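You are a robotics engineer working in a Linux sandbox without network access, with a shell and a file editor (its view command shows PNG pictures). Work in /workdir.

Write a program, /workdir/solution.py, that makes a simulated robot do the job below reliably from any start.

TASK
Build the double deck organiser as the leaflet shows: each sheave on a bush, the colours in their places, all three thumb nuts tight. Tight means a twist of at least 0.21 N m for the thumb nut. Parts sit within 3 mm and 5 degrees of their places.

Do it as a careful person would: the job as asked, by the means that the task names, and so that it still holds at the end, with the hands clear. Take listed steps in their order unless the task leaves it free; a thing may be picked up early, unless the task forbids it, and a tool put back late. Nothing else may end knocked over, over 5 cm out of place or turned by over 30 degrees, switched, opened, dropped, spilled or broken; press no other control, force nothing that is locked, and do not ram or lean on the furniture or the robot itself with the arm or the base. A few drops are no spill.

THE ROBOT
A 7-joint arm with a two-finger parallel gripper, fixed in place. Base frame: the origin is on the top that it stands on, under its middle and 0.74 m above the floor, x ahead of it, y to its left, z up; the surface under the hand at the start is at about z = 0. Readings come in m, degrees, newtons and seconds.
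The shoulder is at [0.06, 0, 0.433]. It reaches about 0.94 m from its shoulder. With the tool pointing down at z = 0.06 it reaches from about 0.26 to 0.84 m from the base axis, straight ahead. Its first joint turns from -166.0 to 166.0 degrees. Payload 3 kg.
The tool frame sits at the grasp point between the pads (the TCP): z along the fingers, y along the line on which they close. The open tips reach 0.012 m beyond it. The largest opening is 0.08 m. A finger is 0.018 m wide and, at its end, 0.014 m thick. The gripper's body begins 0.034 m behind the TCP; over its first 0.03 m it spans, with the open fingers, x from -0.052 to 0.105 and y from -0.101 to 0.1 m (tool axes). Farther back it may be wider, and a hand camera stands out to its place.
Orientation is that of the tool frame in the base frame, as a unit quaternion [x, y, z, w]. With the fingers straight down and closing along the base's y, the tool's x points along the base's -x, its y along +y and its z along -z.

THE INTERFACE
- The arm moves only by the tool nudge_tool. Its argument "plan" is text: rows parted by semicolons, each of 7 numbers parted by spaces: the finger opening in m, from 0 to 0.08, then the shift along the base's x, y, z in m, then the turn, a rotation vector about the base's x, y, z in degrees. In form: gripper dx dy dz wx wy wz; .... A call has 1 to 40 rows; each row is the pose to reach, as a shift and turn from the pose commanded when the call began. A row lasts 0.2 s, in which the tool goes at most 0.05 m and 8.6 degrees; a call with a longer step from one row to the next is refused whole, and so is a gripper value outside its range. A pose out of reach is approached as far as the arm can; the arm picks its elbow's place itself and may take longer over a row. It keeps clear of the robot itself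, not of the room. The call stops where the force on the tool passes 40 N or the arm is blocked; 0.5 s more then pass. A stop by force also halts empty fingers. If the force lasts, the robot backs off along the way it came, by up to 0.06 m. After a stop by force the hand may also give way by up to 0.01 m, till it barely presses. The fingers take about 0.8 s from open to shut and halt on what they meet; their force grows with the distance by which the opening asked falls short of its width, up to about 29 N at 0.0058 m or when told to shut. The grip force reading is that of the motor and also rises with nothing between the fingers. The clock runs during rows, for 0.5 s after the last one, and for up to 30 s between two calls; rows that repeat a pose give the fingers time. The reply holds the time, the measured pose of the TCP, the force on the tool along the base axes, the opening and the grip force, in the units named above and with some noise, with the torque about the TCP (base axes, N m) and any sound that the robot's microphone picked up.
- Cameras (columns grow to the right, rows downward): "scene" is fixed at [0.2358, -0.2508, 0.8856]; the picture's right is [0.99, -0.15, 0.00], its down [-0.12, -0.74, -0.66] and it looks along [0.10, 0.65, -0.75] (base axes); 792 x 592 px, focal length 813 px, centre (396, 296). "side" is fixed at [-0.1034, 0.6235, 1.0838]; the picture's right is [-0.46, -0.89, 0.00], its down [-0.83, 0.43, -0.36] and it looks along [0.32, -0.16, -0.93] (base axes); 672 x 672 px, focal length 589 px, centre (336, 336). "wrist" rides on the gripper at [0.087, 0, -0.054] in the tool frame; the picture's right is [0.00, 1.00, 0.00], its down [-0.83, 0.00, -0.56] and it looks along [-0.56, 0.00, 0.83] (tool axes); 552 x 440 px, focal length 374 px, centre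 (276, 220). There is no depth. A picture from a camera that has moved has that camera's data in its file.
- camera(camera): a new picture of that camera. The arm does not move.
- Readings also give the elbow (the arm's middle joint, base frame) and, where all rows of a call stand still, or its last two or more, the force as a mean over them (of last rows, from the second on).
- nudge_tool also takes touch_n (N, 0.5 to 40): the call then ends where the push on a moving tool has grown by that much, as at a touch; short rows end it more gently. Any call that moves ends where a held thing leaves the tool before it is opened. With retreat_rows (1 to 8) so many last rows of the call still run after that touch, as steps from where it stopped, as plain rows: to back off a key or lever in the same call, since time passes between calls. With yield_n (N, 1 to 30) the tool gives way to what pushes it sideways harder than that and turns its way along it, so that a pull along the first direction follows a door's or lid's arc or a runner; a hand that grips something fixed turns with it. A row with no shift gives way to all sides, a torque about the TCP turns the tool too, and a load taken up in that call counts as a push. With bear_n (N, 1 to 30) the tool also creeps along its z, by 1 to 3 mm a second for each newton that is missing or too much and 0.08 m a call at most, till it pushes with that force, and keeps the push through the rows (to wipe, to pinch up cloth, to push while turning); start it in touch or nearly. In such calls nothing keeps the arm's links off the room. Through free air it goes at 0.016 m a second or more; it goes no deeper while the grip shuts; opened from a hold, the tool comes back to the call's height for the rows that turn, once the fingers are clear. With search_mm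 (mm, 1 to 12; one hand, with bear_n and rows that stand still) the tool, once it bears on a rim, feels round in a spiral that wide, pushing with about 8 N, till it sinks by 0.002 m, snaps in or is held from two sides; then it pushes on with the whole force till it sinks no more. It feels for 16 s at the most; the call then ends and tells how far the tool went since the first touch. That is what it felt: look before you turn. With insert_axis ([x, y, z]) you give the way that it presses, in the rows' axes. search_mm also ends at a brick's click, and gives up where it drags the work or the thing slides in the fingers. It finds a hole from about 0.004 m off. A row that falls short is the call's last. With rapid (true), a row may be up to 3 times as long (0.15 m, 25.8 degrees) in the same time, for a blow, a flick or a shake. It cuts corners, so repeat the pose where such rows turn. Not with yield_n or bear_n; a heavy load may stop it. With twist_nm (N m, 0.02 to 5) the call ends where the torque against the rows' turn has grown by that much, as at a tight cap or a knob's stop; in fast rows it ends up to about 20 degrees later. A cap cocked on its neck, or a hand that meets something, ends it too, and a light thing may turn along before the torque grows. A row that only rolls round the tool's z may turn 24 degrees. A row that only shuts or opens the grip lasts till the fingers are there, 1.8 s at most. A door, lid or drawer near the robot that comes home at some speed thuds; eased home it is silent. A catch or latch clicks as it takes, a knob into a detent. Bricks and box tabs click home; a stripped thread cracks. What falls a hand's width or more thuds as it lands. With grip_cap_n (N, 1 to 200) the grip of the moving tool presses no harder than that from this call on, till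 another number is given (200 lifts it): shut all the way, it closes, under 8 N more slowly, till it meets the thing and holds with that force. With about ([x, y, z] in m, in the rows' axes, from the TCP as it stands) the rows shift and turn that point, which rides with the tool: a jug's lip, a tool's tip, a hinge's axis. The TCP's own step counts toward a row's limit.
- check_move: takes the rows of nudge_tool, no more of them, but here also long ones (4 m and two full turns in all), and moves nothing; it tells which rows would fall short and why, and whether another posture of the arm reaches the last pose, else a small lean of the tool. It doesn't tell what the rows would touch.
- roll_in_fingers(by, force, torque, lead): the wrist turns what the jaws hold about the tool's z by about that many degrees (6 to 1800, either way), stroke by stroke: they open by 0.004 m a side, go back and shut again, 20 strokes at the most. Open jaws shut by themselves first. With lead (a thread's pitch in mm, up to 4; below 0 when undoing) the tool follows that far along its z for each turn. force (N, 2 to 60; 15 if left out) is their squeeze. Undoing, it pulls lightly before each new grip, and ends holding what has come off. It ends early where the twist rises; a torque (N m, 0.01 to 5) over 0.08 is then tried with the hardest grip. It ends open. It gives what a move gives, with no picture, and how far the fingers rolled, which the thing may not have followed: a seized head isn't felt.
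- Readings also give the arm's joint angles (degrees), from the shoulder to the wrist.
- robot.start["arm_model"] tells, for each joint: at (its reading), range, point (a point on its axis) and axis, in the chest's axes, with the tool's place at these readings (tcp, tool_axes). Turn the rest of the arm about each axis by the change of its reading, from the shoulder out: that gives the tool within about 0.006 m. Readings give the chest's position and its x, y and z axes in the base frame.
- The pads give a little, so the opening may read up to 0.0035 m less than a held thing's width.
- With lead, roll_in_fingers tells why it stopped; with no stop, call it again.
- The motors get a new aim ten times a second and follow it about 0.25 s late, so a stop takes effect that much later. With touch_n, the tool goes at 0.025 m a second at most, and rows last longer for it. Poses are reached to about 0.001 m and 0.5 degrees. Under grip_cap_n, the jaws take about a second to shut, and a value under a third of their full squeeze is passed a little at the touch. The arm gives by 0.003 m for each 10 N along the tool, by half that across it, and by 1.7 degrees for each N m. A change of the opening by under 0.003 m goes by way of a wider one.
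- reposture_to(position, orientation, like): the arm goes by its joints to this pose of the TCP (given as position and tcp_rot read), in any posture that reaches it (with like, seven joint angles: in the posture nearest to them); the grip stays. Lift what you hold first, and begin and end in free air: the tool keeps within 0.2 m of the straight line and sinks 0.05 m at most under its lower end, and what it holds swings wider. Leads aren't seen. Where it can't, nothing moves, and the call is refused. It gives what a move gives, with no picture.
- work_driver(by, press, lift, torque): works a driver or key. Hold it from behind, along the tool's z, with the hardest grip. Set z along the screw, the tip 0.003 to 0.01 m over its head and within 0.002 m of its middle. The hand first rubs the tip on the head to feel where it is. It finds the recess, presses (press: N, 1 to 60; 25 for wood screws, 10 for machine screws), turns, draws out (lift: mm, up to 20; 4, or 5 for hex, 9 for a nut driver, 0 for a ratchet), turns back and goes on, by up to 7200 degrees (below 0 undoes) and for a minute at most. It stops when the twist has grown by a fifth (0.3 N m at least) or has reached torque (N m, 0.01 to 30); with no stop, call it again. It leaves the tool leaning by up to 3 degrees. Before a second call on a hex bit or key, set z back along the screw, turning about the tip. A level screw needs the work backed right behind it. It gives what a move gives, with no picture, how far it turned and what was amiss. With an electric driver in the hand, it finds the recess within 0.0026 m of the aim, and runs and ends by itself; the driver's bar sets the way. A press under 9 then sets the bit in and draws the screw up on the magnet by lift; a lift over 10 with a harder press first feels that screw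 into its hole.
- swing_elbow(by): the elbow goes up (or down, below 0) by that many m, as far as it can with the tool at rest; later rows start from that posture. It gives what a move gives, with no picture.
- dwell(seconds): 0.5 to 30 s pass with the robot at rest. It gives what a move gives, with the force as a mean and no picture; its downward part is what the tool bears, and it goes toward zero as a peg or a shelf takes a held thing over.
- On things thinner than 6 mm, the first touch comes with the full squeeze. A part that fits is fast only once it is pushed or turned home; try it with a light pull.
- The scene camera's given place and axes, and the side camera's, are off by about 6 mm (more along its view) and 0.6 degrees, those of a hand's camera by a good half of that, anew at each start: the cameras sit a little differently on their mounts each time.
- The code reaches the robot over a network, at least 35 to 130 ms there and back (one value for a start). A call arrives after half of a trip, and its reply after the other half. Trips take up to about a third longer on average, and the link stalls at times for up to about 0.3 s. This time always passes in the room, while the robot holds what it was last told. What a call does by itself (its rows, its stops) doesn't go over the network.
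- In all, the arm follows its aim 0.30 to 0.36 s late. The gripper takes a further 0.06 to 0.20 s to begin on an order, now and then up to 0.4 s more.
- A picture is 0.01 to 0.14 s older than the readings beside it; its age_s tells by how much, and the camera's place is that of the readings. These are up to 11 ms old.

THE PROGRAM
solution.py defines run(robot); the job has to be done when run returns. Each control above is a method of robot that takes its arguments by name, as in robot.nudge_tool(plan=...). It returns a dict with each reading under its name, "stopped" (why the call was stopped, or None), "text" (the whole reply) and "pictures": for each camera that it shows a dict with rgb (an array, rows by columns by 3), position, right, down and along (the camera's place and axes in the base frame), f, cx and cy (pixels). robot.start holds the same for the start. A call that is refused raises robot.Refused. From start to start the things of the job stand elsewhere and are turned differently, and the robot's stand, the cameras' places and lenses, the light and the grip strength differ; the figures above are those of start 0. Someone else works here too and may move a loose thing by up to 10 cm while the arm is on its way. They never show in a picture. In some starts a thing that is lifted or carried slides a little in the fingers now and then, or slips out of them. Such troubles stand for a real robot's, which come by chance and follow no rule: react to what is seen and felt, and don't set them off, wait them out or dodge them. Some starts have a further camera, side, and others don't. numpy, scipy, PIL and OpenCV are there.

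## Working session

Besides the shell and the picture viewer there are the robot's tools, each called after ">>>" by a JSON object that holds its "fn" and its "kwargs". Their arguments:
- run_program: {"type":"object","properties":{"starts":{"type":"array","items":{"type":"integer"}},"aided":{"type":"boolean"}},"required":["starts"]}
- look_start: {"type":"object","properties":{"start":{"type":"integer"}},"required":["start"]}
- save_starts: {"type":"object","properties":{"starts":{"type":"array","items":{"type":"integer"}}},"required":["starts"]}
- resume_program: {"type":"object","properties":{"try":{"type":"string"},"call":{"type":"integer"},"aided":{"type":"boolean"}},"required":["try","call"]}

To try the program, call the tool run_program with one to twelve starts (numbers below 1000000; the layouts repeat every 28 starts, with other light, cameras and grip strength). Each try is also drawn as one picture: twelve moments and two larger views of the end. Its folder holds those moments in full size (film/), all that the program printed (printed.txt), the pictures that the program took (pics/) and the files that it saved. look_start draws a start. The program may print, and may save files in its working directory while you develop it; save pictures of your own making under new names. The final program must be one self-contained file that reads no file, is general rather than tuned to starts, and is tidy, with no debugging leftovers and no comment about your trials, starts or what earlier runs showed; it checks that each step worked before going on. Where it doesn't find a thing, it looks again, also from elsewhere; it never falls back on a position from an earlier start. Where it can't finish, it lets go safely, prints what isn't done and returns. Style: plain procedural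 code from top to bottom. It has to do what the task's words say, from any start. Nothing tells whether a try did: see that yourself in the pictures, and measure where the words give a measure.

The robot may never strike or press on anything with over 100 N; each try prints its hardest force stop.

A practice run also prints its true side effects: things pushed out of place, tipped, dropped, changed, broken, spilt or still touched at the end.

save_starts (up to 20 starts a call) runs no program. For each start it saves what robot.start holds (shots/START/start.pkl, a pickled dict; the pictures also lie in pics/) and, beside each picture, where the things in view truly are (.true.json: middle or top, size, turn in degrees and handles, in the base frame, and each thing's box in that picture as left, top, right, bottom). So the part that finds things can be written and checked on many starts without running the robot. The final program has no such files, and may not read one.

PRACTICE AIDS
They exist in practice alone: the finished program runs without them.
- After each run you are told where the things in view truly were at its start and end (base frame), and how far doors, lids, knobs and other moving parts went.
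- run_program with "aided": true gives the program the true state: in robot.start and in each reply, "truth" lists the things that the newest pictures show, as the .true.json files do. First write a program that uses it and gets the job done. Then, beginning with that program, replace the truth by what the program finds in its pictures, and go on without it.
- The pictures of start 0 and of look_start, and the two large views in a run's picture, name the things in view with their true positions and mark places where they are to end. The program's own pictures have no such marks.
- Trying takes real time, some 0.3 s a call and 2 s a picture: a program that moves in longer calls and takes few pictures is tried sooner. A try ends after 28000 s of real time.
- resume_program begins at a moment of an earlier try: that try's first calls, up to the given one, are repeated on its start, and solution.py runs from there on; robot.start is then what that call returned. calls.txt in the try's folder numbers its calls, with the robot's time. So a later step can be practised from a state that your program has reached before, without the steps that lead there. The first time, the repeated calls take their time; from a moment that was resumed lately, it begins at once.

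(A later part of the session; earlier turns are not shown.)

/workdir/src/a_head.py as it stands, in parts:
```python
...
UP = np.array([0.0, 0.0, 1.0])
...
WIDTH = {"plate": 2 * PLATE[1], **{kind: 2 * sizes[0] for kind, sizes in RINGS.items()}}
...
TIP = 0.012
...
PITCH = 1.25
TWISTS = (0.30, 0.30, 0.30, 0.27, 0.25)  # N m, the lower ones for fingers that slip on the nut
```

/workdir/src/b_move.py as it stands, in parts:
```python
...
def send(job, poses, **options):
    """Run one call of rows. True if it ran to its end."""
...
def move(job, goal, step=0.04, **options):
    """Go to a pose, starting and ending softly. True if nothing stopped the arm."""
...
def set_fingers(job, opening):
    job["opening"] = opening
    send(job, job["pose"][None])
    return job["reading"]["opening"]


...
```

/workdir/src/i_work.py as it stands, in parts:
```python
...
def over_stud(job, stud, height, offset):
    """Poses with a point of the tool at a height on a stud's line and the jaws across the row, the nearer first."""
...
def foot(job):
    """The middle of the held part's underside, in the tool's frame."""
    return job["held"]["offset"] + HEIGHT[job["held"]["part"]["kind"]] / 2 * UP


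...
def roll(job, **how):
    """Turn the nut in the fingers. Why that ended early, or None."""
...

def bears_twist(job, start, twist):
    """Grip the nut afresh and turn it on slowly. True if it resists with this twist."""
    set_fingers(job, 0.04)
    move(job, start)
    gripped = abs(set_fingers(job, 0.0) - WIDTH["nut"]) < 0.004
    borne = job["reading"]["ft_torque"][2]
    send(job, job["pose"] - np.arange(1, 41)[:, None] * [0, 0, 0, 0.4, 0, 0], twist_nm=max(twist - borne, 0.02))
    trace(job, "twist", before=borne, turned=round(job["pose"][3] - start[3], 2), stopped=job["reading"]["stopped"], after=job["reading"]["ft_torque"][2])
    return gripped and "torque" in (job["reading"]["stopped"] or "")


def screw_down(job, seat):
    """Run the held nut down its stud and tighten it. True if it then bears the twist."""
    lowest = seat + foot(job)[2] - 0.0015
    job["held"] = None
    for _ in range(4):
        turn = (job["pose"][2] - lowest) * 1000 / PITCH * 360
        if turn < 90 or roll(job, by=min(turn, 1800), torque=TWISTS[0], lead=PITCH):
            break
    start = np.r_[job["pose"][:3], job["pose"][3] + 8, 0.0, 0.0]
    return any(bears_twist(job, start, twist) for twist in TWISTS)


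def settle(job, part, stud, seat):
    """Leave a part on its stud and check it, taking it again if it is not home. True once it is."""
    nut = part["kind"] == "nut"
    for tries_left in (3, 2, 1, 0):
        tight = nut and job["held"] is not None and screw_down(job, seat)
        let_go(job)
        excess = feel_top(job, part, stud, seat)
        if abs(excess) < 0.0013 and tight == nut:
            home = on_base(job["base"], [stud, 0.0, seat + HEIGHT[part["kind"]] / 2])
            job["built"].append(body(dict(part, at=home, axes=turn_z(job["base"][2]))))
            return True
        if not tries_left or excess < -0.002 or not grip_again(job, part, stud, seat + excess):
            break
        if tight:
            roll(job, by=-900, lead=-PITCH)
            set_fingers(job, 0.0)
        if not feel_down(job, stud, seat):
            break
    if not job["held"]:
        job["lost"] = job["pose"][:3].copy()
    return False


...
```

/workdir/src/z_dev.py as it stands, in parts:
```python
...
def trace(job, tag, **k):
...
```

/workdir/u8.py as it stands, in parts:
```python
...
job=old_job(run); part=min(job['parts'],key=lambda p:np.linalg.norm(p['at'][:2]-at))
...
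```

```bash
cd /workdir; cat runs/024_start3/nut.txt | cut -c1-200 | head -150; grep -n "TWISTS\|PITCH\|NUT_START" src/*.py | head; cat src/b_move.py
```

```text
sweep 0.062 1 grip 31.6
  0.0 0.4 [-0.02  0.16 -0.1 ] 0.027 [1.7, -0.4, -1.2] 104.0
  2.0 -1.7 [ 0.15 -0.04  0.1 ] 0.027 [-1.3, -2.6, 0.8] 
  4.0 -3.7 [0.1  0.12 0.1 ] 0.027 [3.5, -1.6, -0.5] 104.0
  6.0 -5.9 [ 0.12 -0.11  0.02] 0.0269 [-0.4, -0.1, -0.1] 
  8.0 -8.0 [ 0.12 -0.03  0.01] 0.027 [1.5, -2.5, 0.5] 104.0
  10.0 -9.6 [ 0.11 -0.11  0.04] 0.0269 [2.0, -1.5, 1.7] 
  12.0 -12.0 [-0.04 -0.11 -0.26] 0.0266 [0.1, -3.0, 1.3] 104.0
  14.0 -13.6 [ 0.07 -0.09 -0.14] 0.0265 [3.5, -2.2, -0.1] 
  16.0 -15.5 [0.18 0.07 0.01] 0.0265 [3.4, -3.9, 1.1] 104.0
  18.0 -17.4 [0.32 0.16 0.1 ] 0.0265 [2.9, -4.8, -0.9] 
  20.0 -19.5 [0.38 0.23 0.2 ] 0.0265 [3.5, -3.8, -0.3] 103.0
  22.0 -21.0 [0.37 0.17 0.14] 0.0266 [4.4, -2.0, 0.7] 
  24.0 -23.2 [0.33 0.04 0.23] 0.0271 [2.0, -0.7, 0.2] 102.0
  26.0 -25.4 [0.31 0.23 0.23] 0.0269 [3.5, -1.1, 0.2] 
  28.0 -27.1 [ 0.31  0.03 -0.03] 0.027 [3.5, -3.9, -0.2] 102.0
  open 102.0
sweep 0.0 -1 grip 32.1
  0.0 0.4 [ 0.05  0.13 -0.02] 0.0272 [0.1, 0.0, -0.7] None
  2.0 2.3 [-0.05 -0.09  0.06] 0.0272 [-0.6, -0.1, 0.0] 
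  4.0 4.2 [-0.19 -0.04 -0.12] 0.0272 [-0.5, -3.9, -4.2] None
  6.0 6.2 [-0.2  -0.01 -0.09] 0.0272 [-0.7, -2.7, -2.0] 
  8.0 8.1 [-0.08 -0.05 -0.05] 0.0272 [0.7, -4.2, -2.8] None
  10.0 10.1 [-0.1   0.01 -0.04] 0.0272 [-0.8, -4.4, -3.8] 
  12.0 12.3 [-0.11 -0.06 -0.02] 0.0272 [-1.3, -2.7, -3.5] None
  14.0 14.2 [-0.02  0.03  0.  ] 0.0272 [1.6, -0.6, -4.0] 
  16.0 16.2 [-0.07 -0.03 -0.02] 0.0272 [0.5, 0.5, -4.4] None
  18.0 18.2 [-0.03 -0.05 -0.07] 0.0272 [1.4, 0.1, -4.4] 
  20.0 20.3 [-0.02 -0.01 -0.06] 0.0272 [-0.1, 0.7, -1.8] None
  22.0 22.1 [-0.02  0.02 -0.02] 0.0272 [2.1, -3.0, -3.7] 
  24.0 24.2 [0. 0. 0.] 0.0272 [0.9, 0.1, -3.9] None
  26.0 26.2 [ 0.   -0.04 -0.02] 0.0272 [1.0, 0.9, -3.7] 
  28.0 28.1 [-0.03 -0.01 -0.02] 0.0272 [1.2, -0.1, -3.9] None
  open None
sweep 0.0 -1 grip 32.4
  0.0 0.5 [-0.01 -0.02 -0.03] 0.0266 [-1.3, 1.8, 0.4] None
  2.0 2.2 [-0.01 -0.04  0.01] 0.0266 [0.7, 0.0, 0.2] 
  4.0 4.2 [-0.01 -0.01 -0.02] 0.0266 [0.7, -0.5, 0.1] None
  6.0 6.2 [ 0.01 -0.02  0.  ] 0.0266 [-0.9, 0.7, -0.2] 
  8.0 8.3 [-0.03 -0.01 -0.02] 0.0266 [2.2, 2.8, -0.5] None
  10.0 10.3 [-0.07 -0.03 -0.03] 0.0266 [-0.9, 2.3, -1.4] 
  12.0 12.4 [-0.03 -0.01 -0.01] 0.0266 [0.7, 3.5, -0.1] None
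  14.0 14.1 [-0.01 -0.03 -0.04] 0.0266 [-0.1, 2.9, 0.1] 
  16.0 16.1 [-0.03 -0.03 -0.03] 0.0266 [-2.0, 1.3, 1.0] None
  18.0 18.2 [-0.05 -0.06 -0.03] 0.0266 [-2.7, 1.8, 0.0] 
  20.0 20.1 [-0.07 -0.02 -0.01] 0.0266 [-1.7, -2.0, -3.3] None
  22.0 22.1 [-0.02 -0.04 -0.03] 0.0266 [-1.9, -1.5, -2.7] 
  24.0 24.2 [-0.01  0.01  0.  ] 0.0266 [-5.3, -1.4, 0.6] None
  26.0 26.2 [-0.04 -0.03  0.01] 0.0266 [0.4, 0.6, -0.7] 
  28.0 28.1 [-0.02 -0.01 -0.02] 0.0266 [-0.6, -0.4, -1.4] None
  open None
sweep 0.0 1 grip 32.1
  0.0 0.4 [ 0.03 -0.03  0.  ] 0.0265 [0.6, 1.5, 0.6] None
  2.0 -1.6 [ 0.05  0.01 -0.01] 0.0265 [-0.7, 1.4, 2.2] 
  4.0 -3.5 [0.03 0.02 0.04] 0.0265 [3.6, 1.1, 1.9] None
  6.0 -5.8 [ 0.03 -0.03 -0.02] 0.0265 [2.6, 1.3, 1.7] 
  8.0 -7.6 [ 0.01 -0.05  0.  ] 0.0265 [1.5, 0.0, 3.3] None
  10.0 -9.7 [ 0.01 -0.02  0.  ] 0.0265 [2.3, -1.3, 2.9] 
  12.0 -11.8 [0.03 0.   0.06] 0.0265 [2.9, -1.1, 2.1] None
  14.0 -13.6 [0.02 0.05 0.01] 0.0265 [-0.8, -0.5, 3.9] 
  16.0 -15.7 [ 0.04  0.04 -0.01] 0.0265 [0.0, 0.5, 3.0] None
  18.0 -17.7 [0.03 0.03 0.04] 0.0265 [-0.6, -1.2, 3.1] 
  20.0 -19.8 [-0.01 -0.01  0.05] 0.0265 [3.9, 0.4, 1.5] None
  22.0 -21.5 [ 0.04 -0.02  0.01] 0.0265 [3.4, 0.1, 1.1] 
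  24.0 -23.7 [ 0.03  0.   -0.02] 0.0265 [0.9, 2.9, 2.5] None
  26.0 -25.7 [0.05 0.01 0.04] 0.0265 [1.3, 1.7, 2.8] 
  28.0 -27.6 [0.02 0.06 0.  ] 0.0265 [-0.1, -0.6, 2.5] None
  open None
sweep 0.0 1 grip 31.9
  0.0 0.4 [ 0.02 -0.02  0.  ] 0.027 [1.3, -1.0, -0.1] None
  2.0 -1.6 [ 0.   -0.01  0.03] 0.027 [-0.7, -0.7, 2.8] 
  4.0 -3.8 [ 0.05 -0.01  0.01] 0.027 [0.0, -0.4, 0.2] None
  6.0 -5.8 [0.01 0.02 0.01] 0.027 [-0.2, 0.6, -0.5] 
  8.0 -7.7 [ 0.01  0.01 -0.03] 0.027 [0.6, 0.0, -0.6] None
  10.0 -9.6 [0.02 0.03 0.01] 0.027 [-1.1, -0.8, 3.6] 
  12.0 -11.7 [0.07 0.   0.06] 0.027 [-0.7, -0.5, 2.4] None
  14.0 -13.6 [0.02 0.03 0.05] 0.027 [0.1, 0.0, 0.6] 
  16.0 -15.5 [0.1  0.01 0.04] 0.027 [0.4, -0.5, 0.1] None
  18.0 -17.5 [0.05 0.03 0.03] 0.027 [0.7, -0.6, 0.8] 
  20.0 -19.5 [ 0.04 -0.04  0.1 ] 0.027 [0.5, 1.9, 0.4] None
  22.0 -21.6 [ 0.17  0.02 -0.02] 0.027 [1.4, 1.7, 0.1] 
  24.0 -23.6 [ 0.08 -0.06 -0.08] 0.027 [2.9, 2.3, -1.5] None
  26.0 -25.6 [0.13 0.08 0.15] 0.027 [2.0, 1.3, 0.5] 
  28.0 -27.5 [0.25 0.18 0.13] 0.027 [0.1, 1.0, 0.2] None
  open None
sweep -0.062 1 grip 32.4
  0.0 0.6 [-0.01  0.06  0.17] 0.0267 [0.6, 0.0, -0.1] -83.0
  2.0 -1.5 [0.39 0.12 0.05] 0.0272 [0.3, -0.1, 0.9] 
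  4.0 -3.2 [0.26 0.19 0.02] 0.0271 [4.0, -0.4, 0.5] -83.0
  6.0 -5.4 [0.26 0.21 0.07] 0.0272 [2.9, -2.3, 0.5] 
  8.0 -7.3 [ 0.28  0.16 -0.04] 0.0272 [4.3, -2.2, 0.7] -84.0
  10.0 -9.9 [0.23 0.04 0.1 ] 0.0272 [2.7, -2.6, 1.5] 
  12.0 -11.6 [0.22 0.05 0.06] 0.0272 [-0.2, 0.5, 0.1] -84.0
  14.0 -13.6 [ 0.15 -0.02 -0.02] 0.0271 [-0.9, -0.5, 0.1] 
  16.0 -15.8 [ 0.12  0.04 -0.12] 0.0271 [2.8, -4.0, -0.5] -84.0
  18.0 -17.8 [ 0.12  0.05 -0.11] 0.0268 [-0.2, 1.3, 0.2] 
  20.0 -20.2 [ 0.04 -0.16 -0.2 ] 0.0265 [0.0, 0.1, 0.1] -83.0
  22.0 -21.7 [ 0.12 -0.07 -0.14] 0.0265 [-2.9, 2.2, 1.5] 
  24.0 -23.7 [ 0.23  0.05 -0.1 ] 0.0265 [0.1, -0.3, 0.3] -83.0
  26.0 -25.5 [0.27 0.25 0.  ] 0.0265 [-2.7, 1.5, 0.5] 
  28.0 -27.2 [0.4  0.26 0.3 ] 0.0265 [0.7, 1.0, 0.3] -84.0
  open -84.0
sweep -0.062 -1 grip 32.4
  0.0 0.5 [0.   0.18 0.11] 0.0269 [-2.3, 2.1, 1.8] -85.0
  2.0 2.5 [-0.02  0.16  0.2 ] 0.0268 [-1.1, 4.9, 3.0] 
  4.0 4.4 [-0.17  0.03  0.08] 0.0268 [-1.2, 0.6, 4.6] -84.0
  6.0 6.3 [-0.2  -0.04 -0.02] 0.0268 [-1.8, -1.3, 0.1] 
  8.0 8.1 [-0.27 -0.17 -0.17] 0.0268 [-0.7, -2.5, 0.6] -84.0
  10.0 10.2 [-0.42 -0.21 -0.1 ] 0.0268 [-1.2, 0.7, 2.1] 
  12.0 12.0 [-0.38 -0.25 -0.21] 0.0268 [-0.5, -0.2, 3.5] -82.0
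  14.0 13.9 [-0.42 -0.29 -0.22] 0.0268 [0.7, 0.4, 3.9] 
  16.0 16.2 [-0.29 -0.22 -0.16] 0.0268 [0.2, -0.4, 4.1] -78.0
  18.0 17.9 [-0.22 -0.21 -0.19] 0.0268 [-0.6, 0.2, 2.5] 
  20.0 20.2 [-0.27 -0.08 -0.15] 0.0269 [1.3, 2.9, 1.3] -73.0
  22.0 22.1 [-0.26 -0.04 -0.01] 0.0268 [0.0, 0.3, -0.1] 
  24.0 24.2 [-0.15 -0.12 -0.1 ] 0.0268 [0.7, -0.4, 4.2] -69.0
  26.0 26.0 [-0.11 -0.03 -0.06] 0.0268 [-1.1, 0.0, 0.5] 
  28.0 28.1 [-0.13  0.   -0.08] 0.0268 [3.8, -1.9, -0.7] -64.0
  open -62.0
src/a_head.py:79:NUT_START = 0.072
src/a_head.py:80:PITCH = 1.25
src/a_head.py:81:TWISTS = (0.30, 0.30, 0.30, 0.27, 0.25)  # N m, the lower ones for fingers that slip on the nut
src/i_work.py:349:    floor = max(NUT_START if kind == "nut" else seat, LOWEST_TCP - foot(job)[2])
src/i_work.py:350:    on = {"nut": NUT_START + 0.002, "sheave": seat + HEIGHT["bush"] - 0.004}.get(kind, STUD_TOP - 0.01)
src/i_work.py:419:        turn = (job["pose"][2] - lowest) * 1000 / PITCH * 360
src/i_work.py:420:        if turn < 90 or roll(job, by=min(turn, 1800), torque=TWISTS[0], lead=PITCH):
src/i_work.py:423:    return any(bears_twist(job, start, twist) for twist in TWISTS)
src/i_work.py:440:            roll(job, by=-900, lead=-PITCH)


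# ---------------------------------------------------------------- moving the arm

def turn_z(angle):
    return Rotation.from_euler("z", angle, degrees=True).as_matrix()


def tool_axes(pose):
    """Rotation matrix of the tool at a pose, or matrices at an array of poses."""
    return Rotation.from_euler("ZXY", np.asarray(pose)[..., 3:], degrees=True).as_matrix() @ TOOL_DOWN


def bearing(point):
    return np.degrees(np.arctan2(point[1], point[0]))


def wrap(angle):
    return (angle + 180.0) % 360.0 - 180.0


def yaw_within_range(yaw, point):
    """The same yaw, counted so that the last joint stays nearest to its middle."""
    middle = bearing(point) + np.mean(YAW_RANGE)
    return middle + wrap(yaw - middle)


def yaws_round(point, first, step):
    """The yaws that the last joint allows at a point, in steps from the first."""
    yaws = yaw_within_range(first + np.arange(0.0, 360.0, step), point)
    return yaws[abs(yaws - bearing(point) - np.mean(YAW_RANGE)) < np.ptp(YAW_RANGE) / 2]


def turned_poses(yaws, rolls, tilts):
    """Poses at the origin with every combination of these angles."""
    angles = np.stack(np.meshgrid(yaws, rolls, tilts), axis=-1).reshape(-1, 3)
    return np.column_stack([np.zeros(angles.shape), angles])


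def shifted(pose, shift):
    return pose + np.r_[shift, 0.0, 0.0, 0.0]


def measured_axes(job):
    return Rotation.from_quat(job["reading"]["tcp_rot"]).as_matrix()


def adopt_measured_pose(job):
    """After a stop the commanded pose is no longer the one asked for."""
    reading = job["reading"]
    axes = measured_axes(job)
    yaw, roll, tilt = Rotation.from_matrix(axes @ TOOL_DOWN).as_euler("ZXY", degrees=True)
    by_joint = bearing(reading["position"]) - reading["joint angles"][6]
    job["pose"] = np.r_[reading["position"], by_joint + wrap(yaw - by_joint), roll, tilt]
    job["axes"] = axes
    job["settled"] = 1


def between(start, goal, shares):
    """Poses on the way from start to goal; long ways bend round the robot's stand."""
    shares = np.asarray(shares)[:, None]
    poses = start + shares * (goal - start)
    ends = np.array([[np.hypot(*p[:2]), np.radians(bearing(p))] for p in (start, goal)])
    if abs(ends[1, 1] - ends[0, 1]) > 0.35:
        radius, angle = (ends[0] + shares * (ends[1] - ends[0])).T
        poses[:, 0], poses[:, 1] = radius * np.cos(angle), radius * np.sin(angle)
    return poses


def plan_text(job, poses):
    turns = Rotation.from_matrix(tool_axes(poses) @ job["axes"].T).as_rotvec(degrees=True)
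    rows = np.column_stack([np.full(len(poses), job["opening"]), poses[:, :3] - job["pose"][:3], turns])
    return ";".join(" ".join(f"{value:.5f}" for value in row) for row in rows)


def send(job, poses, **options):
    """Run one call of rows. True if it ran to its end."""
    reading = job["robot"].nudge_tool(plan=plan_text(job, poses), **options)
    job["reading"] = reading
    miss = np.array(reading["position"]) - poses[-1, :3]
    if reading["stopped"] or "out of reach" in reading["text"]:
        adopt_measured_pose(job)
        return False
    moved = np.linalg.norm(poses[-1] - job["pose"]) > 1e-6
    job["pose"], job["axes"] = poses[-1].copy(), tool_axes(poses[-1])
    if moved and np.linalg.norm(reading["force"]) < 3.0 and np.linalg.norm(miss) < 0.008:
        job["settled"] = min(job["settled"] + 1, 6)
        job["pose"][:3] += miss / job["settled"]
    return True


def move(job, goal, step=0.04, **options):
    """Go to a pose, starting and ending softly. True if nothing stopped the arm."""
    start = job["pose"].copy()
    way = between(start, goal, np.linspace(0, 1, 9))
    length = np.linalg.norm(np.diff(way[:, :3], axis=0), axis=1).max() * 8
    turn = np.linalg.norm(goal[3:] - start[3:])
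    count = int(max(2, np.ceil(1.5 * max(length / step, turn / 7.5))))
    shares = np.arange(1, count + 1) / count
    poses = between(start, goal, shares ** 2 * (3 - 2 * shares))
    calls = int(np.ceil(max(count / 38, turn / 110)))
    return all(send(job, rows, **options) for rows in np.array_split(poses, calls))


def set_fingers(job, opening):
    job["opening"] = opening
    send(job, job["pose"][None])
    return job["reading"]["opening"]


def objection(job, waypoints):
    """Why the arm cannot follow these poses from where it is; empty if it can."""
    ends = [job["pose"], *waypoints]
    poses = []
    for start, goal in zip(ends, ends[1:]):
        count = 1 + int(max(np.linalg.norm(goal[:3] - start[:3]) / 0.15, abs(goal[3] - start[3]) / 50))
        poses.extend(between(start, goal, np.arange(1, count + 1) / count))
    return job["robot"].check_move(plan=plan_text(job, np.array(poses))).get("would fall short", "")
```

```bash
cd /workdir; for r in runs/024_start27 runs/024_start3; do echo $r; grep -n "roll\|twist" $r/log.txt | cut -c1-260 | head -40; done
```

```text
runs/024_start27
380:  425 roll_ 1 {'force': 25, 'by': 1800, 'torque': 0.3, 'lead': 1.25} t809/641 [0.3751, 0.4868, 0.0842] F[0.2, -0.6, -1.1] o0.0416 j3 -16 j7 119 el 0.61  
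381:#96 roll rolled=1070.0 stopped=None pose=[  0.3751   0.4868   0.0842 -79.7035  -0.8649  -0.5727]
382:  426 roll_ 1 {'force': 25, 'by': np.float64(1646.2616532172926), 'torque': 0.3, 'lead': 1.25} t876/694 [0.3749, 0.4865, 0.0802] F[0.2, -0.2, -0.5] o0.0416 j3 -14 j7 120 el 0.61  
383:#97 roll rolled=900.0 stopped=None pose=[  0.3749   0.4865   0.0802 -79.451   -0.514   -0.2781]
384:  427 roll_ 1 {'force': 25, 'by': np.float64(494.26165321729167), 'torque': 0.3, 'lead': 1.25} t943/786 [0.3746, 0.4871, 0.0793] F[0.2, 0.0, 0.5] o0.0425 j3 -4 j7 29 el 0.61  
385:#98 roll rolled=479.0 stopped=None pose=[ 0.3746  0.4871  0.0793 22.5975 -0.0674  0.2471]
386:  428 roll_ 1 {'force': 25, 'by': np.float64(235.06165321729222), 'torque': 0.3, 'lead': 1.25} t975/836 [0.374, 0.4877, 0.0792] F[-0.1, -1.5, -1.3] o0.0421 j3 -9 j7 78 el 0.61  
387:#99 roll rolled=235.0 stopped=None pose=[  0.374    0.4877   0.0792 -31.9379  -0.252    0.0471]
391:  432 nudge 40 {'twist_nm': 0.31} t985/852 [0.3739, 0.4876, 0.0792] F[-0.2, 1.3, 0.2] o0.0267 j3 -8 j7 75 el 0.61 stopped in row 13: the torque grew by the amount asked; the commanded pose is now the measured one 
392:#100 twist before=-0.01 turned=-3.94 stopped=stopped in row 13: the torque grew by the amount asked; the commanded pose is now the measured one after=0.09
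420:  458 roll_ 1 {'force': 25, 'by': 1800, 'torque': 0.3, 'lead': 1.25} t1099/919 [0.375, 0.4257, 0.0832] F[0.3, -0.5, -0.4] o0.0417 j3 -18 j7 118 el 0.63  
421:#109 roll rolled=1080.0 stopped=None pose=[  0.375    0.4257   0.0832 -89.5174  -1.0552  -0.4008]
422:  459 roll_ 1 {'force': 25, 'by': np.float64(1353.2471322520933), 'torque': 0.3, 'lead': 1.25} t1166/967 [0.3748, 0.4255, 0.0801] F[0.1, -1.1, 0.6] o0.0417 j3 -17 j7 118 el 0.63  
423:#110 roll rolled=900.0 stopped=None pose=[  0.3748   0.4255   0.0801 -89.0307  -1.1372  -0.3145]
424:  460 roll_ 1 {'force': 25, 'by': np.float64(460.4471322520958), 'torque': 0.3, 'lead': 1.25} t1222/1045 [0.3745, 0.4257, 0.0792] F[-0.5, -0.1, 0.1] o0.0422 j3 -11 j7 58 el 0.63  
425:#111 roll rolled=460.0 stopped=None pose=[  0.3745   0.4257   0.0792 -21.781   -0.9825   0.8612]
426:  461 roll_ 1 {'force': 25, 'by': np.float64(201.24713225209635), 'torque': 0.3, 'lead': 1.25} t1252/1087 [0.3747, 0.4244, 0.0796] F[0.1, 0.7, 0.0] o0.0426 j3 9 j7 -22 el 0.63 the twist at the wrist rose to the torque asked for 
427:#112 roll rolled=105.0 stopped=the twist at the wrist rose to the torque asked for pose=[ 0.3747  0.4244  0.0796 87.4767  1.1134  0.9977]
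431:  465 nudge 40 {'twist_nm': 0.43} t1265/1114 [0.3748, 0.424, 0.0795] F[0.2, 0.6, 1.0] o0.0267 j3 8 j7 -20 el 0.63 stopped in row 30: the torque grew by the amount asked; the commanded pose is now the measured one 
432:#113 twist before=-0.13 turned=-10.26 stopped=stopped in row 30: the torque grew by the amount asked; the commanded pose is now the measured one after=0.05
455:  488 roll_ 1 {'force': 25, 'by': 1800, 'torque': 0.3, 'lead': 1.25} t1370/1179 [0.3748, 0.3634, 0.0832] F[-0.2, -0.7, -0.7] o0.0418 j3 -18 j7 118 el 0.64  
456:#120 roll rolled=1090.0 stopped=None pose=[  0.3748   0.3634   0.0832 -99.4938   0.4846   0.0402]
457:  489 roll_ 1 {'force': 25, 'by': np.float64(1267.15985152721), 'torque': 0.3, 'lead': 1.25} t1438/1223 [0.3748, 0.3634, 0.08] F[0.6, -0.3, -0.3] o0.0418 j3 -18 j7 118 el 0.64  
458:#121 roll rolled=900.0 stopped=None pose=[  0.3748   0.3634   0.08   -99.4934   0.175   -0.1481]
459:  490 roll_ 1 {'force': 25, 'by': np.float64(345.55985152721155), 'torque': 0.3, 'lead': 1.25} t1474/1267 [0.3749, 0.3633, 0.0791] F[-0.4, 0.0, -0.1] o0.0421 j3 6 j7 -6 el 0.65 the twist at the wrist rose to the torque asked for 
460:#122 roll rolled=181.0 stopped=the twist at the wrist rose to the torque asked for pose=[ 0.3749  0.3633  0.0791 70.877  -0.4667  0.3321]
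464:  494 nudge 40 {'twist_nm': 0.38} t1488/1298 [0.3752, 0.364, 0.0793] F[-0.8, 1.0, 0.1] o0.0263 j3 6 j7 -5 el 0.65 stopped in row 29: the torque grew by the amount asked; the commanded pose is now the measured one 
465:#123 twist before=-0.08 turned=-10.23 stopped=stopped in row 29: the torque grew by the amount asked; the commanded pose is now the measured one after=0.01
runs/024_start3
408:  460 roll_ 1 {'force': 25, 'by': 1800, 'torque': 0.3, 'lead': 1.25} t837/667 [0.6095, 0.0792, 0.0836] F[-0.3, -0.4, -0.1] o0.0421 j3 -27 j7 112 el 0.61  
409:#104 roll rolled=1080.0 stopped=None pose=[   0.6095    0.0792    0.0836 -134.7162    0.0441    0.1058]
410:  461 roll_ 1 {'force': 25, 'by': np.float64(1555.732637145414), 'torque': 0.3, 'lead': 1.25} t904/716 [0.6094, 0.0787, 0.0798] F[-0.2, -0.3, 0.2] o0.0421 j3 -24 j7 113 el 0.61  
411:#105 roll rolled=900.0 stopped=None pose=[   0.6094    0.0787    0.0798 -133.8437   -0.5115   -0.0312]
412:  462 roll_ 1 {'force': 25, 'by': np.float64(461.3326371454147), 'torque': 0.3, 'lead': 1.25} t959/791 [0.6084, 0.0807, 0.0792] F[0.3, -0.7, 0.7] o0.0422 j3 -36 j7 49 el 0.58  
413:#106 roll rolled=461.0 stopped=None pose=[  0.6084   0.0807   0.0792 -77.1763  -0.4829   0.0543]
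414:  463 roll_ 1 {'force': 25, 'by': np.float64(288.5326371454177), 'torque': 0.3, 'lead': 1.25} t1012/869 [0.6093, 0.0791, 0.0798] F[0.1, 0.3, -0.3] o0.0427 j3 -12 j7 25 el 0.62  
415:#107 roll rolled=288.0 stopped=None pose=[  0.6093   0.0791   0.0798 -32.9941   0.2442   0.7893]
419:  467 nudge 40 {'twist_nm': 0.31} t1023/888 [0.6094, 0.0793, 0.0795] F[-1.4, -0.6, 0.6] o0.0267 j3 -12 j7 25 el 0.62 stopped in row 22: the torque grew by the amount asked; the commanded pose is now the measured one 
420:#108 twist before=-0.01 turned=-7.64 stopped=stopped in row 22: the torque grew by the amount asked; the commanded pose is now the measured one after=-0.1
443:  490 roll_ 1 {'force': 25, 'by': 1800, 'torque': 0.3, 'lead': 1.25} t1130/952 [0.5654, 0.0351, 0.0842] F[-0.2, -0.7, 0.4] o0.0416 j3 -24 j7 105 el 0.63  
444:#115 roll rolled=1080.0 stopped=None pose=[   0.5654    0.0351    0.0842 -134.8258    0.8373    0.5207]
445:  491 roll_ 1 {'force': 25, 'by': np.float64(1526.7283521410366), 'torque': 0.3, 'lead': 1.25} t1197/1004 [0.5654, 0.0352, 0.0805] F[0.0, -0.6, -0.8] o0.0416 j3 -23 j7 106 el 0.63  
446:#116 roll rolled=900.0 stopped=None pose=[   0.5654    0.0352    0.0805 -135.228     0.3427    0.2305]
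447:  492 roll_ 1 {'force': 25, 'by': np.float64(461.1283521410381), 'torque': 0.3, 'lead': 1.25} t1233/1053 [0.5658, 0.0352, 0.08] F[-0.1, 0.9, -0.3] o0.0416 j3 0 j7 -9 el 0.64 the twist at the wrist rose to the torque asked for 
448:#117 roll rolled=200.0 stopped=the twist at the wrist rose to the torque asked for pose=[ 0.5658  0.0352  0.08   14.816  -0.5282 -0.5089]
452:  496 nudge 40 {'twist_nm': 0.29} t1244/1075 [0.566, 0.0352, 0.0797] F[-0.3, -0.9, 0.4] o0.0267 j3 0 j7 -9 el 0.64 stopped in row 23: the torque grew by the amount asked; the commanded pose is now the measured one 
453:#118 twist before=0.01 turned=-8.23 stopped=stopped in row 23: the torque grew by the amount asked; the commanded pose is now the measured one after=-0.07
476:  519 roll_ 1 {'force': 25, 'by': 1800, 'torque': 0.3, 'lead': 1.25} t1351/1139 [0.522, -0.0088, 0.0839] F[-0.4, 0.7, 0.1] o0.0419 j3 -22 j7 105 el 0.64  
477:#125 roll rolled=1090.0 stopped=None pose=[   0.522    -0.0088    0.0839 -144.8364    0.5356    0.5517]
478:  520 roll_ 1 {'force': 25, 'by': np.float64(1554.9457229455043), 'torque': 0.3, 'lead': 1.25} t1419/1186 [0.5214, -0.0087, 0.0807] F[0.5, -0.3, -0.1] o0.0418 j3 -22 j7 104 el 0.64  
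479:#126 roll rolled=900.0 stopped=None pose=[   0.5214   -0.0087    0.0807 -144.8339    0.0693    0.2185]
480:  521 roll_ 1 {'force': 25, 'by': np.float64(633.3457229455021), 'torque': 0.3, 'lead': 1.25} t1483/1268 [0.5213, -0.0082, 0.0793] F[0.0, 0.0, -0.3] o0.0418 j3 -6 j7 20 el 0.65  
481:#127 roll rolled=418.0 stopped=None pose=[  0.5213  -0.0082   0.0793 -35.6368   0.1364  -0.7987]
482:  522 roll_ 1 {'force': 25, 'by': np.float64(230.1457229455024), 'torque': 0.3, 'lead': 1.25} t1517/1325 [0.5223, -0.0101, 0.0791] F[0.2, 0.1, 0.7] o0.0416 j3 -17 j7 78 el 0.64  
483:#128 roll rolled=230.0 stopped=None pose=[   0.5223   -0.0101    0.0791 -113.6697    0.5386    0.1957]
487:  526 nudge 40 {'twist_nm': 0.27} t1533/1358 [0.5215, -0.0089, 0.0793] F[-3.1, 1.5, 0.2] o0.0268 j3 -18 j7 85 el 0.64  
488:#129 twist before=0.03 turned=-16.0 stopped=None after=0.05
492:  530 nudge 40 {'twist_nm': 0.21} t1538/1367 [0.5216, -0.0094, 0.0793] F[-1.6, 0.0, 0.3] o0.0269 j3 -16 j7 72 el 0.65 stopped in row 4: the torque grew by the amount asked; the commanded pose is now the measured one 
493:#130 twist before=0.09 turned=-0.02 stopped=stopped in row 4: the torque grew by the amount asked; the commanded pose is now the measured one after=-0.04
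```

```bash
cd /workdir; python3 - <<'E'
import re
p='src/i_work.py'; s=open(p).read()
old=s[s.index('def bears_twist'):s.index('def settle')]
new='''def bears_twist(job, stud, seat, twist):
    """Grip the nut afresh and turn it on slowly. True if it resists with this twist."""
    set_fingers(job, 0.04)
    start = over_stud(job, stud, max(seat + 0.003, job["pose"][2] - TIP - 0.001), TIP * UP)[0] + [0, 0, 0, 16, 0, 0]
    if not move(job, start) or abs(set_fingers(job, 0.0) - WIDTH["nut"]) > 0.004:
        return False
    borne = job["reading"]["ft_torque"][2]
    send(job, job["pose"] - np.arange(1, 41)[:, None] * [0, 0, 0, 0.8, 0, 0], twist_nm=max(twist - borne, 0.02))
    trace(job, "twist", before=borne, turned=round(job["pose"][3] - start[3], 2), stopped=job["reading"]["stopped"], after=job["reading"]["ft_torque"][2])
    return "torque" in (job["reading"]["stopped"] or "")


def screw_down(job, stud, seat):
    """Run the held nut down its stud and tighten it. True if it then bears the twist."""
    lowest = seat + foot(job)[2] - 0.0015
    job["held"] = None
    for _ in range(4):
        turn = (job["pose"][2] - lowest) * 1000 / PITCH * 360
        if turn < 90 or roll(job, by=min(turn, 1800), torque=SEATING_TWIST, lead=PITCH):
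            break
    return any(bears_twist(job, stud, seat, twist) for twist in TWISTS)


'''
s=s.replace(old,new).replace("screw_down(job, seat)","screw_down(job, stud, seat)")
open(p,'w').write(s)
p='src/a_head.py'; s=open(p).read()
s=s.replace("TWISTS = (0.30, 0.30, 0.30, 0.27, 0.25)  # N m, the lower ones for fingers that slip on the nut","SEATING_TWIST = 0.18\nTWISTS = (0.36, 0.36, 0.33, 0.30, 0.27, 0.25)  # N m, the lower ones for fingers that slip on the nut")
open(p,'w').write(s)
E
./mk.sh; cat src/a_head.py; cat sm.sh; cat src/z_dev.py
```

```text
1951 solution.py
"""Build the double deck organiser: bushes, sheaves, two plates and three thumb nuts.

The wrist camera finds the base, the parts and what stands in the way. Each part is
looked at closely, gripped, felt onto its stud and checked before the next one. A part
that has fallen is searched for, set upright on a clear spot and taken from there.

Lengths are in metres and angles in degrees. A pose is (x, y, z, yaw, roll, tilt): the
tool points down, turned by yaw; roll lifts one finger, and tilt leans the tool about the
line on which the fingers close. A part has its middle "at" and "axes", with z along its bore.
"""
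import cv2
import numpy as np
from scipy import ndimage
from scipy.optimize import least_squares, linear_sum_assignment
from scipy.spatial.transform import Rotation

UP = np.array([0.0, 0.0, 1.0])
TOOL_DOWN = np.diag([-1.0, 1.0, -1.0])

# The base, in its own frame: x along the studs toward the orange label.
WOOD = (0.119, 0.039, 0.016)  # half length, half width, top
BED = (0.0946, 0.0246, 0.022)
BED_EDGE = (0.0178, 0.0203)  # heights of its outline on a side that faces the camera, and on one that does not
LABEL_X = 0.108
STUDS = (0.062, 0.0, -0.062)
STUD_TOP = 0.080

CAMERA_IN_TOOL = np.array([0.0866, 0.0, -0.0532])
CAMERA_AXES = np.array([[0.0, -0.8262, -0.5634], [1.0, 0.0, 0.0], [0.0, -0.5634, 0.8262]])
YAW_RANGE = (-100.0, 190.0)  # what the last joint allows, counted from the tool's bearing
HIGH, NEAR = 0.40, 0.36  # height and radius at which the arm may swing before it knows the room

WIDE_LOOKS = ((-0.42, 0.14, 0.45, -30, 5), (-0.33, 0.17, 0.45, -5, 3), (-0.28, 0.06, 0.46, -10, 20), (-0.12, -0.19, 0.46, 0, 25),
              (0.10, -0.20, 0.46, 0, 25), (0.10, 0.03, 0.46, 0, 25), (-0.12, 0.03, 0.46, 0, 25),
              (0.0, 0.17, 0.44, 10, 0), (0.14, -0.16, 0.45, 90, 12), (-0.04, -0.16, 0.46, 175, 15),
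              (0.14, 0.0, 0.45, 80, 12))
CLOSE_LOOKS = ((0.0, 0.0, 0.30, 90, 15), (-0.02, 0.0, 0.22, 90, 10), (0.0, 0.0, 0.22, 45, 5),
               (0.0, 0.0, 0.24, 0, 25), (0.0, 0.0, 0.22, -40, 5), (0.0, 0.0, 0.19, -85, 0), (0.0, 0.0, 0.19, 95, 0))

RINGS = {"bush": (0.010, 0.0045, 0.015), "sheave": (0.025, 0.0105, 0.014),
         "nut": (0.014, 0.004, 0.015)}  # radius, bore radius, height
PLATE = (0.095, 0.020, 0.006)  # half length, half width, thickness
PLATE_HOLE = 0.005
COLLAR = (0.009, 0.005)  # under the nut's head: radius, height
WIDTH = {"plate": 2 * PLATE[1], **{kind: 2 * sizes[0] for kind, sizes in RINGS.items()}}
HEIGHT = {"plate": PLATE[2], **{kind: sizes[2] for kind, sizes in RINGS.items()}}
CHAMFERS = {"bush": 0.0012, "sheave": 0.0008, "nut": 0.0004, "plate": 0.0008}  # edges show so far below the top
RACK_TOP = 0.014
HUES = {"red": 0.0, "yellow": 45.0, "green": 135.0, "blue": 215.0}
CELL = 0.002
BOARD_TOP = 0.29
STAND = ((-0.20, -0.135, 0.06), (0.146, 0.212, 0.102))  # corners of the slab under the robot
COLUMN = 0.085  # radius of the robot under its shoulder
WALL_GAP = 0.011  # from the table's edge to the wall behind it
WORK_AREA = (0.43, 0.48)  # how far from the base its parts can lie

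# The hand, in the tool's frame: corners of boxes, and how thick a finger is up from its tip.
HAND = (((-0.022, -0.104, -0.100), (0.022, 0.101, -0.035)), ((-0.032, -0.075, -0.100), (0.032, 0.075, -0.060)),
        ((-0.052, -0.016, -0.085), (-0.030, 0.016, -0.045)), ((0.030, -0.012, -0.100), (0.090, 0.012, -0.075)),
        ((-0.030, -0.085, -0.150), (0.030, -0.040, -0.105)))
CAMERA_BODY = ((-0.016, -0.011, -0.030), (0.016, 0.013, -0.002))
FINGER = ((0.012, 0.016), (0.0, 0.019), (-0.012, 0.023), (-0.024, 0.026))
TIP = 0.012
PAD = 0.006  # the point of the pads that is put on a part lies so far from the tips
SHOULDER = np.array([0.06, 0.0, 0.433])
EASY_REACH, FULL_REACH = (0.25, 0.68), (0.205, 0.716)  # from the shoulder to the wrist
MARGINS = (0.002, 0.004, 0.006, 0.008, 0.012)
HOVER = 0.085
TILTS = (0, 6, -6, 12, -12, 18, -18, 25, -25, 35, 43, 50)
ROLLS = (0, 6, -6, 12, -12, 20, -20, 28, -28)
STEEP_TILTS = (-32, -38, -44, 58, 66)  # with the finger tips on top of a part
DRAGS = (0.012, 0.024, 0.036, 0.048)

# From the leaflet: each layer's parts from the orange label on, and the height at which they sit.
LAYERS = ((("bush",) * 3, 0.022), (("red sheave", "white sheave", "green sheave"), 0.022), (("middle plate",), 0.037),
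          (("bush",) * 3, 0.043), (("yellow sheave", "blue sheave", "black sheave"), 0.043), (("cover plate",), 0.058),
          (("nut",) * 3, 0.064))
LOWEST_TCP = STUD_TOP - 0.0335  # keeps the palm off the stud
NUT_START = 0.072
PITCH = 1.25
SEATING_TWIST = 0.18
TWISTS = (0.36, 0.36, 0.33, 0.30, 0.27, 0.25)  # N m, the lower ones for fingers that slip on the nut
#!/bin/bash
# short summary of a run's notable events
for d in "$@"; do echo "== $d $(tail -1 $d/printed.txt | cut -c1-80)"; grep "^#" $d/log.txt | grep -v " close \| inhand \| slide \| insert \| roll " | grep -v " feel .*excess=-\?0\.[0-9] \| grip .*cost=[0-5]\.[0-9] .*square=True\| twist .*torque grew" | sed 's/np.float64//g; s/  */ /g; s/name=//' | cut -c1-${W:-170}; done


# ---- dev only
import pickle as _pickle, time as _time
np.set_printoptions(suppress=True, linewidth=200)
_N = [0]
_LOG = []
_KEY = {"bush": "axle bush", "nut": "thumb nut"}
def _brief(job, p):
    if not p: return "-"
    s = f"({p['at'][0]:.4f},{p['at'][1]:.4f},{p['at'][2]:.4f} t{np.degrees(np.arccos(np.clip(p['axes'][2, 2], -1, 1))):.0f} s{p['score']:.2f}"
    T = [t for t in job["robot"].truth or [] if t["name"] == _KEY.get(p["name"], p["name"])]
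    if T:
        t = min(T, key=lambda t: np.linalg.norm(t["centre"] - p["at"]))
        s += f" err{np.round(1e3 * (p['at'] - t['centre'])).astype(int)} T{t.get('tilt')}"
    return s + ")"
def trace(job, tag, **k):
    _N[0] += 1
    big = {a: b for a, b in k.items() if a in ("view", "views", "room", "found", "part", "parts", "built", "seen", "mount")}
    if big:
        def slim(v): return {a: b for a, b in v.items() if a not in ("table", "telling", "edges")}
        if "view" in big: big["view"] = slim(big["view"])
        if "views" in big: big["views"] = [[slim(v) for v in g] for g in big["views"]]
        if "room" in big: big["room"] = {a: (b.astype(np.float32) if b.dtype == float else b) for a, b in big["room"].items() if a != "grid"}
        _pickle.dump(dict(k, **big, truth=job["robot"].truth), open(f"d{_N[0]:03d}_{tag}.pkl", "wb"))
    extra = ([f"seen={_brief(job, k['seen'])}"] if "seen" in k else []) + ([" ".join(_brief(job, p) for p in k["found"][:4])] if "found" in k else [])
    if tag == "inspect": extra.insert(0, f"n={len(k['views'][0])} exp={_brief(job, k['part'])}")
    if k.get("choice"): k["choice"] = {a: np.round(b, 3) for a, b in k["choice"].items()}
    print(f"#{_N[0]} {tag}", *(f"{a}={b}" for a, b in k.items() if a not in big), *extra, file=_LOG[0], flush=True)

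class _Proxy:
    def __init__(s, r):
        s.r = r; s.start = r.start; s.Refused = r.Refused; s.n = 0; s.truth = r.start.get("truth"); s.t0 = _time.time()
    def __getattr__(s, name):
        f = getattr(s.r, name)
        def call(**k):
            s.n += 1
            r = f(**k)
            if isinstance(r, dict) and r.get("truth"): s.truth = r["truth"]
            if name == "check_move":
                t = r if isinstance(r, str) else r.get("text")
                if "fall short" in t: print(f"  {s.n} check {t[17:220]}", file=_LOG[0], flush=True)
            elif name != "camera":
                o = {a: b for a, b in k.items() if a != "plan"}
                rows = k.get("plan", "").count(";") + 1
                print(f"  {s.n} {name[:5]} {rows} {o or ''} t{r['clock']:.0f}/{_time.time() - s.t0:.0f} {r['position']} F{r['force']} o{r['opening']} j3 {r['joint angles'][2]:.0f} j7 {r['joint angles'][6]:.0f} el {r['elbow'][2]:.2f}",
                      (r["stopped"] or "").replace("the force on the tool changed by as much as was asked; the commanded pose now lies on the row's line, as far along as the tool got","TOUCH"), *[f"{a}={r[a]}" for a in r if "sound" in a or "heard" in a], "OUT" * ("out of reach" in r["text"]), file=_LOG[0], flush=True)
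            return r
        return call

_run = run
def run(robot):
    _LOG.append(open("log.txt", "w"))
    _run(_Proxy(robot))
```

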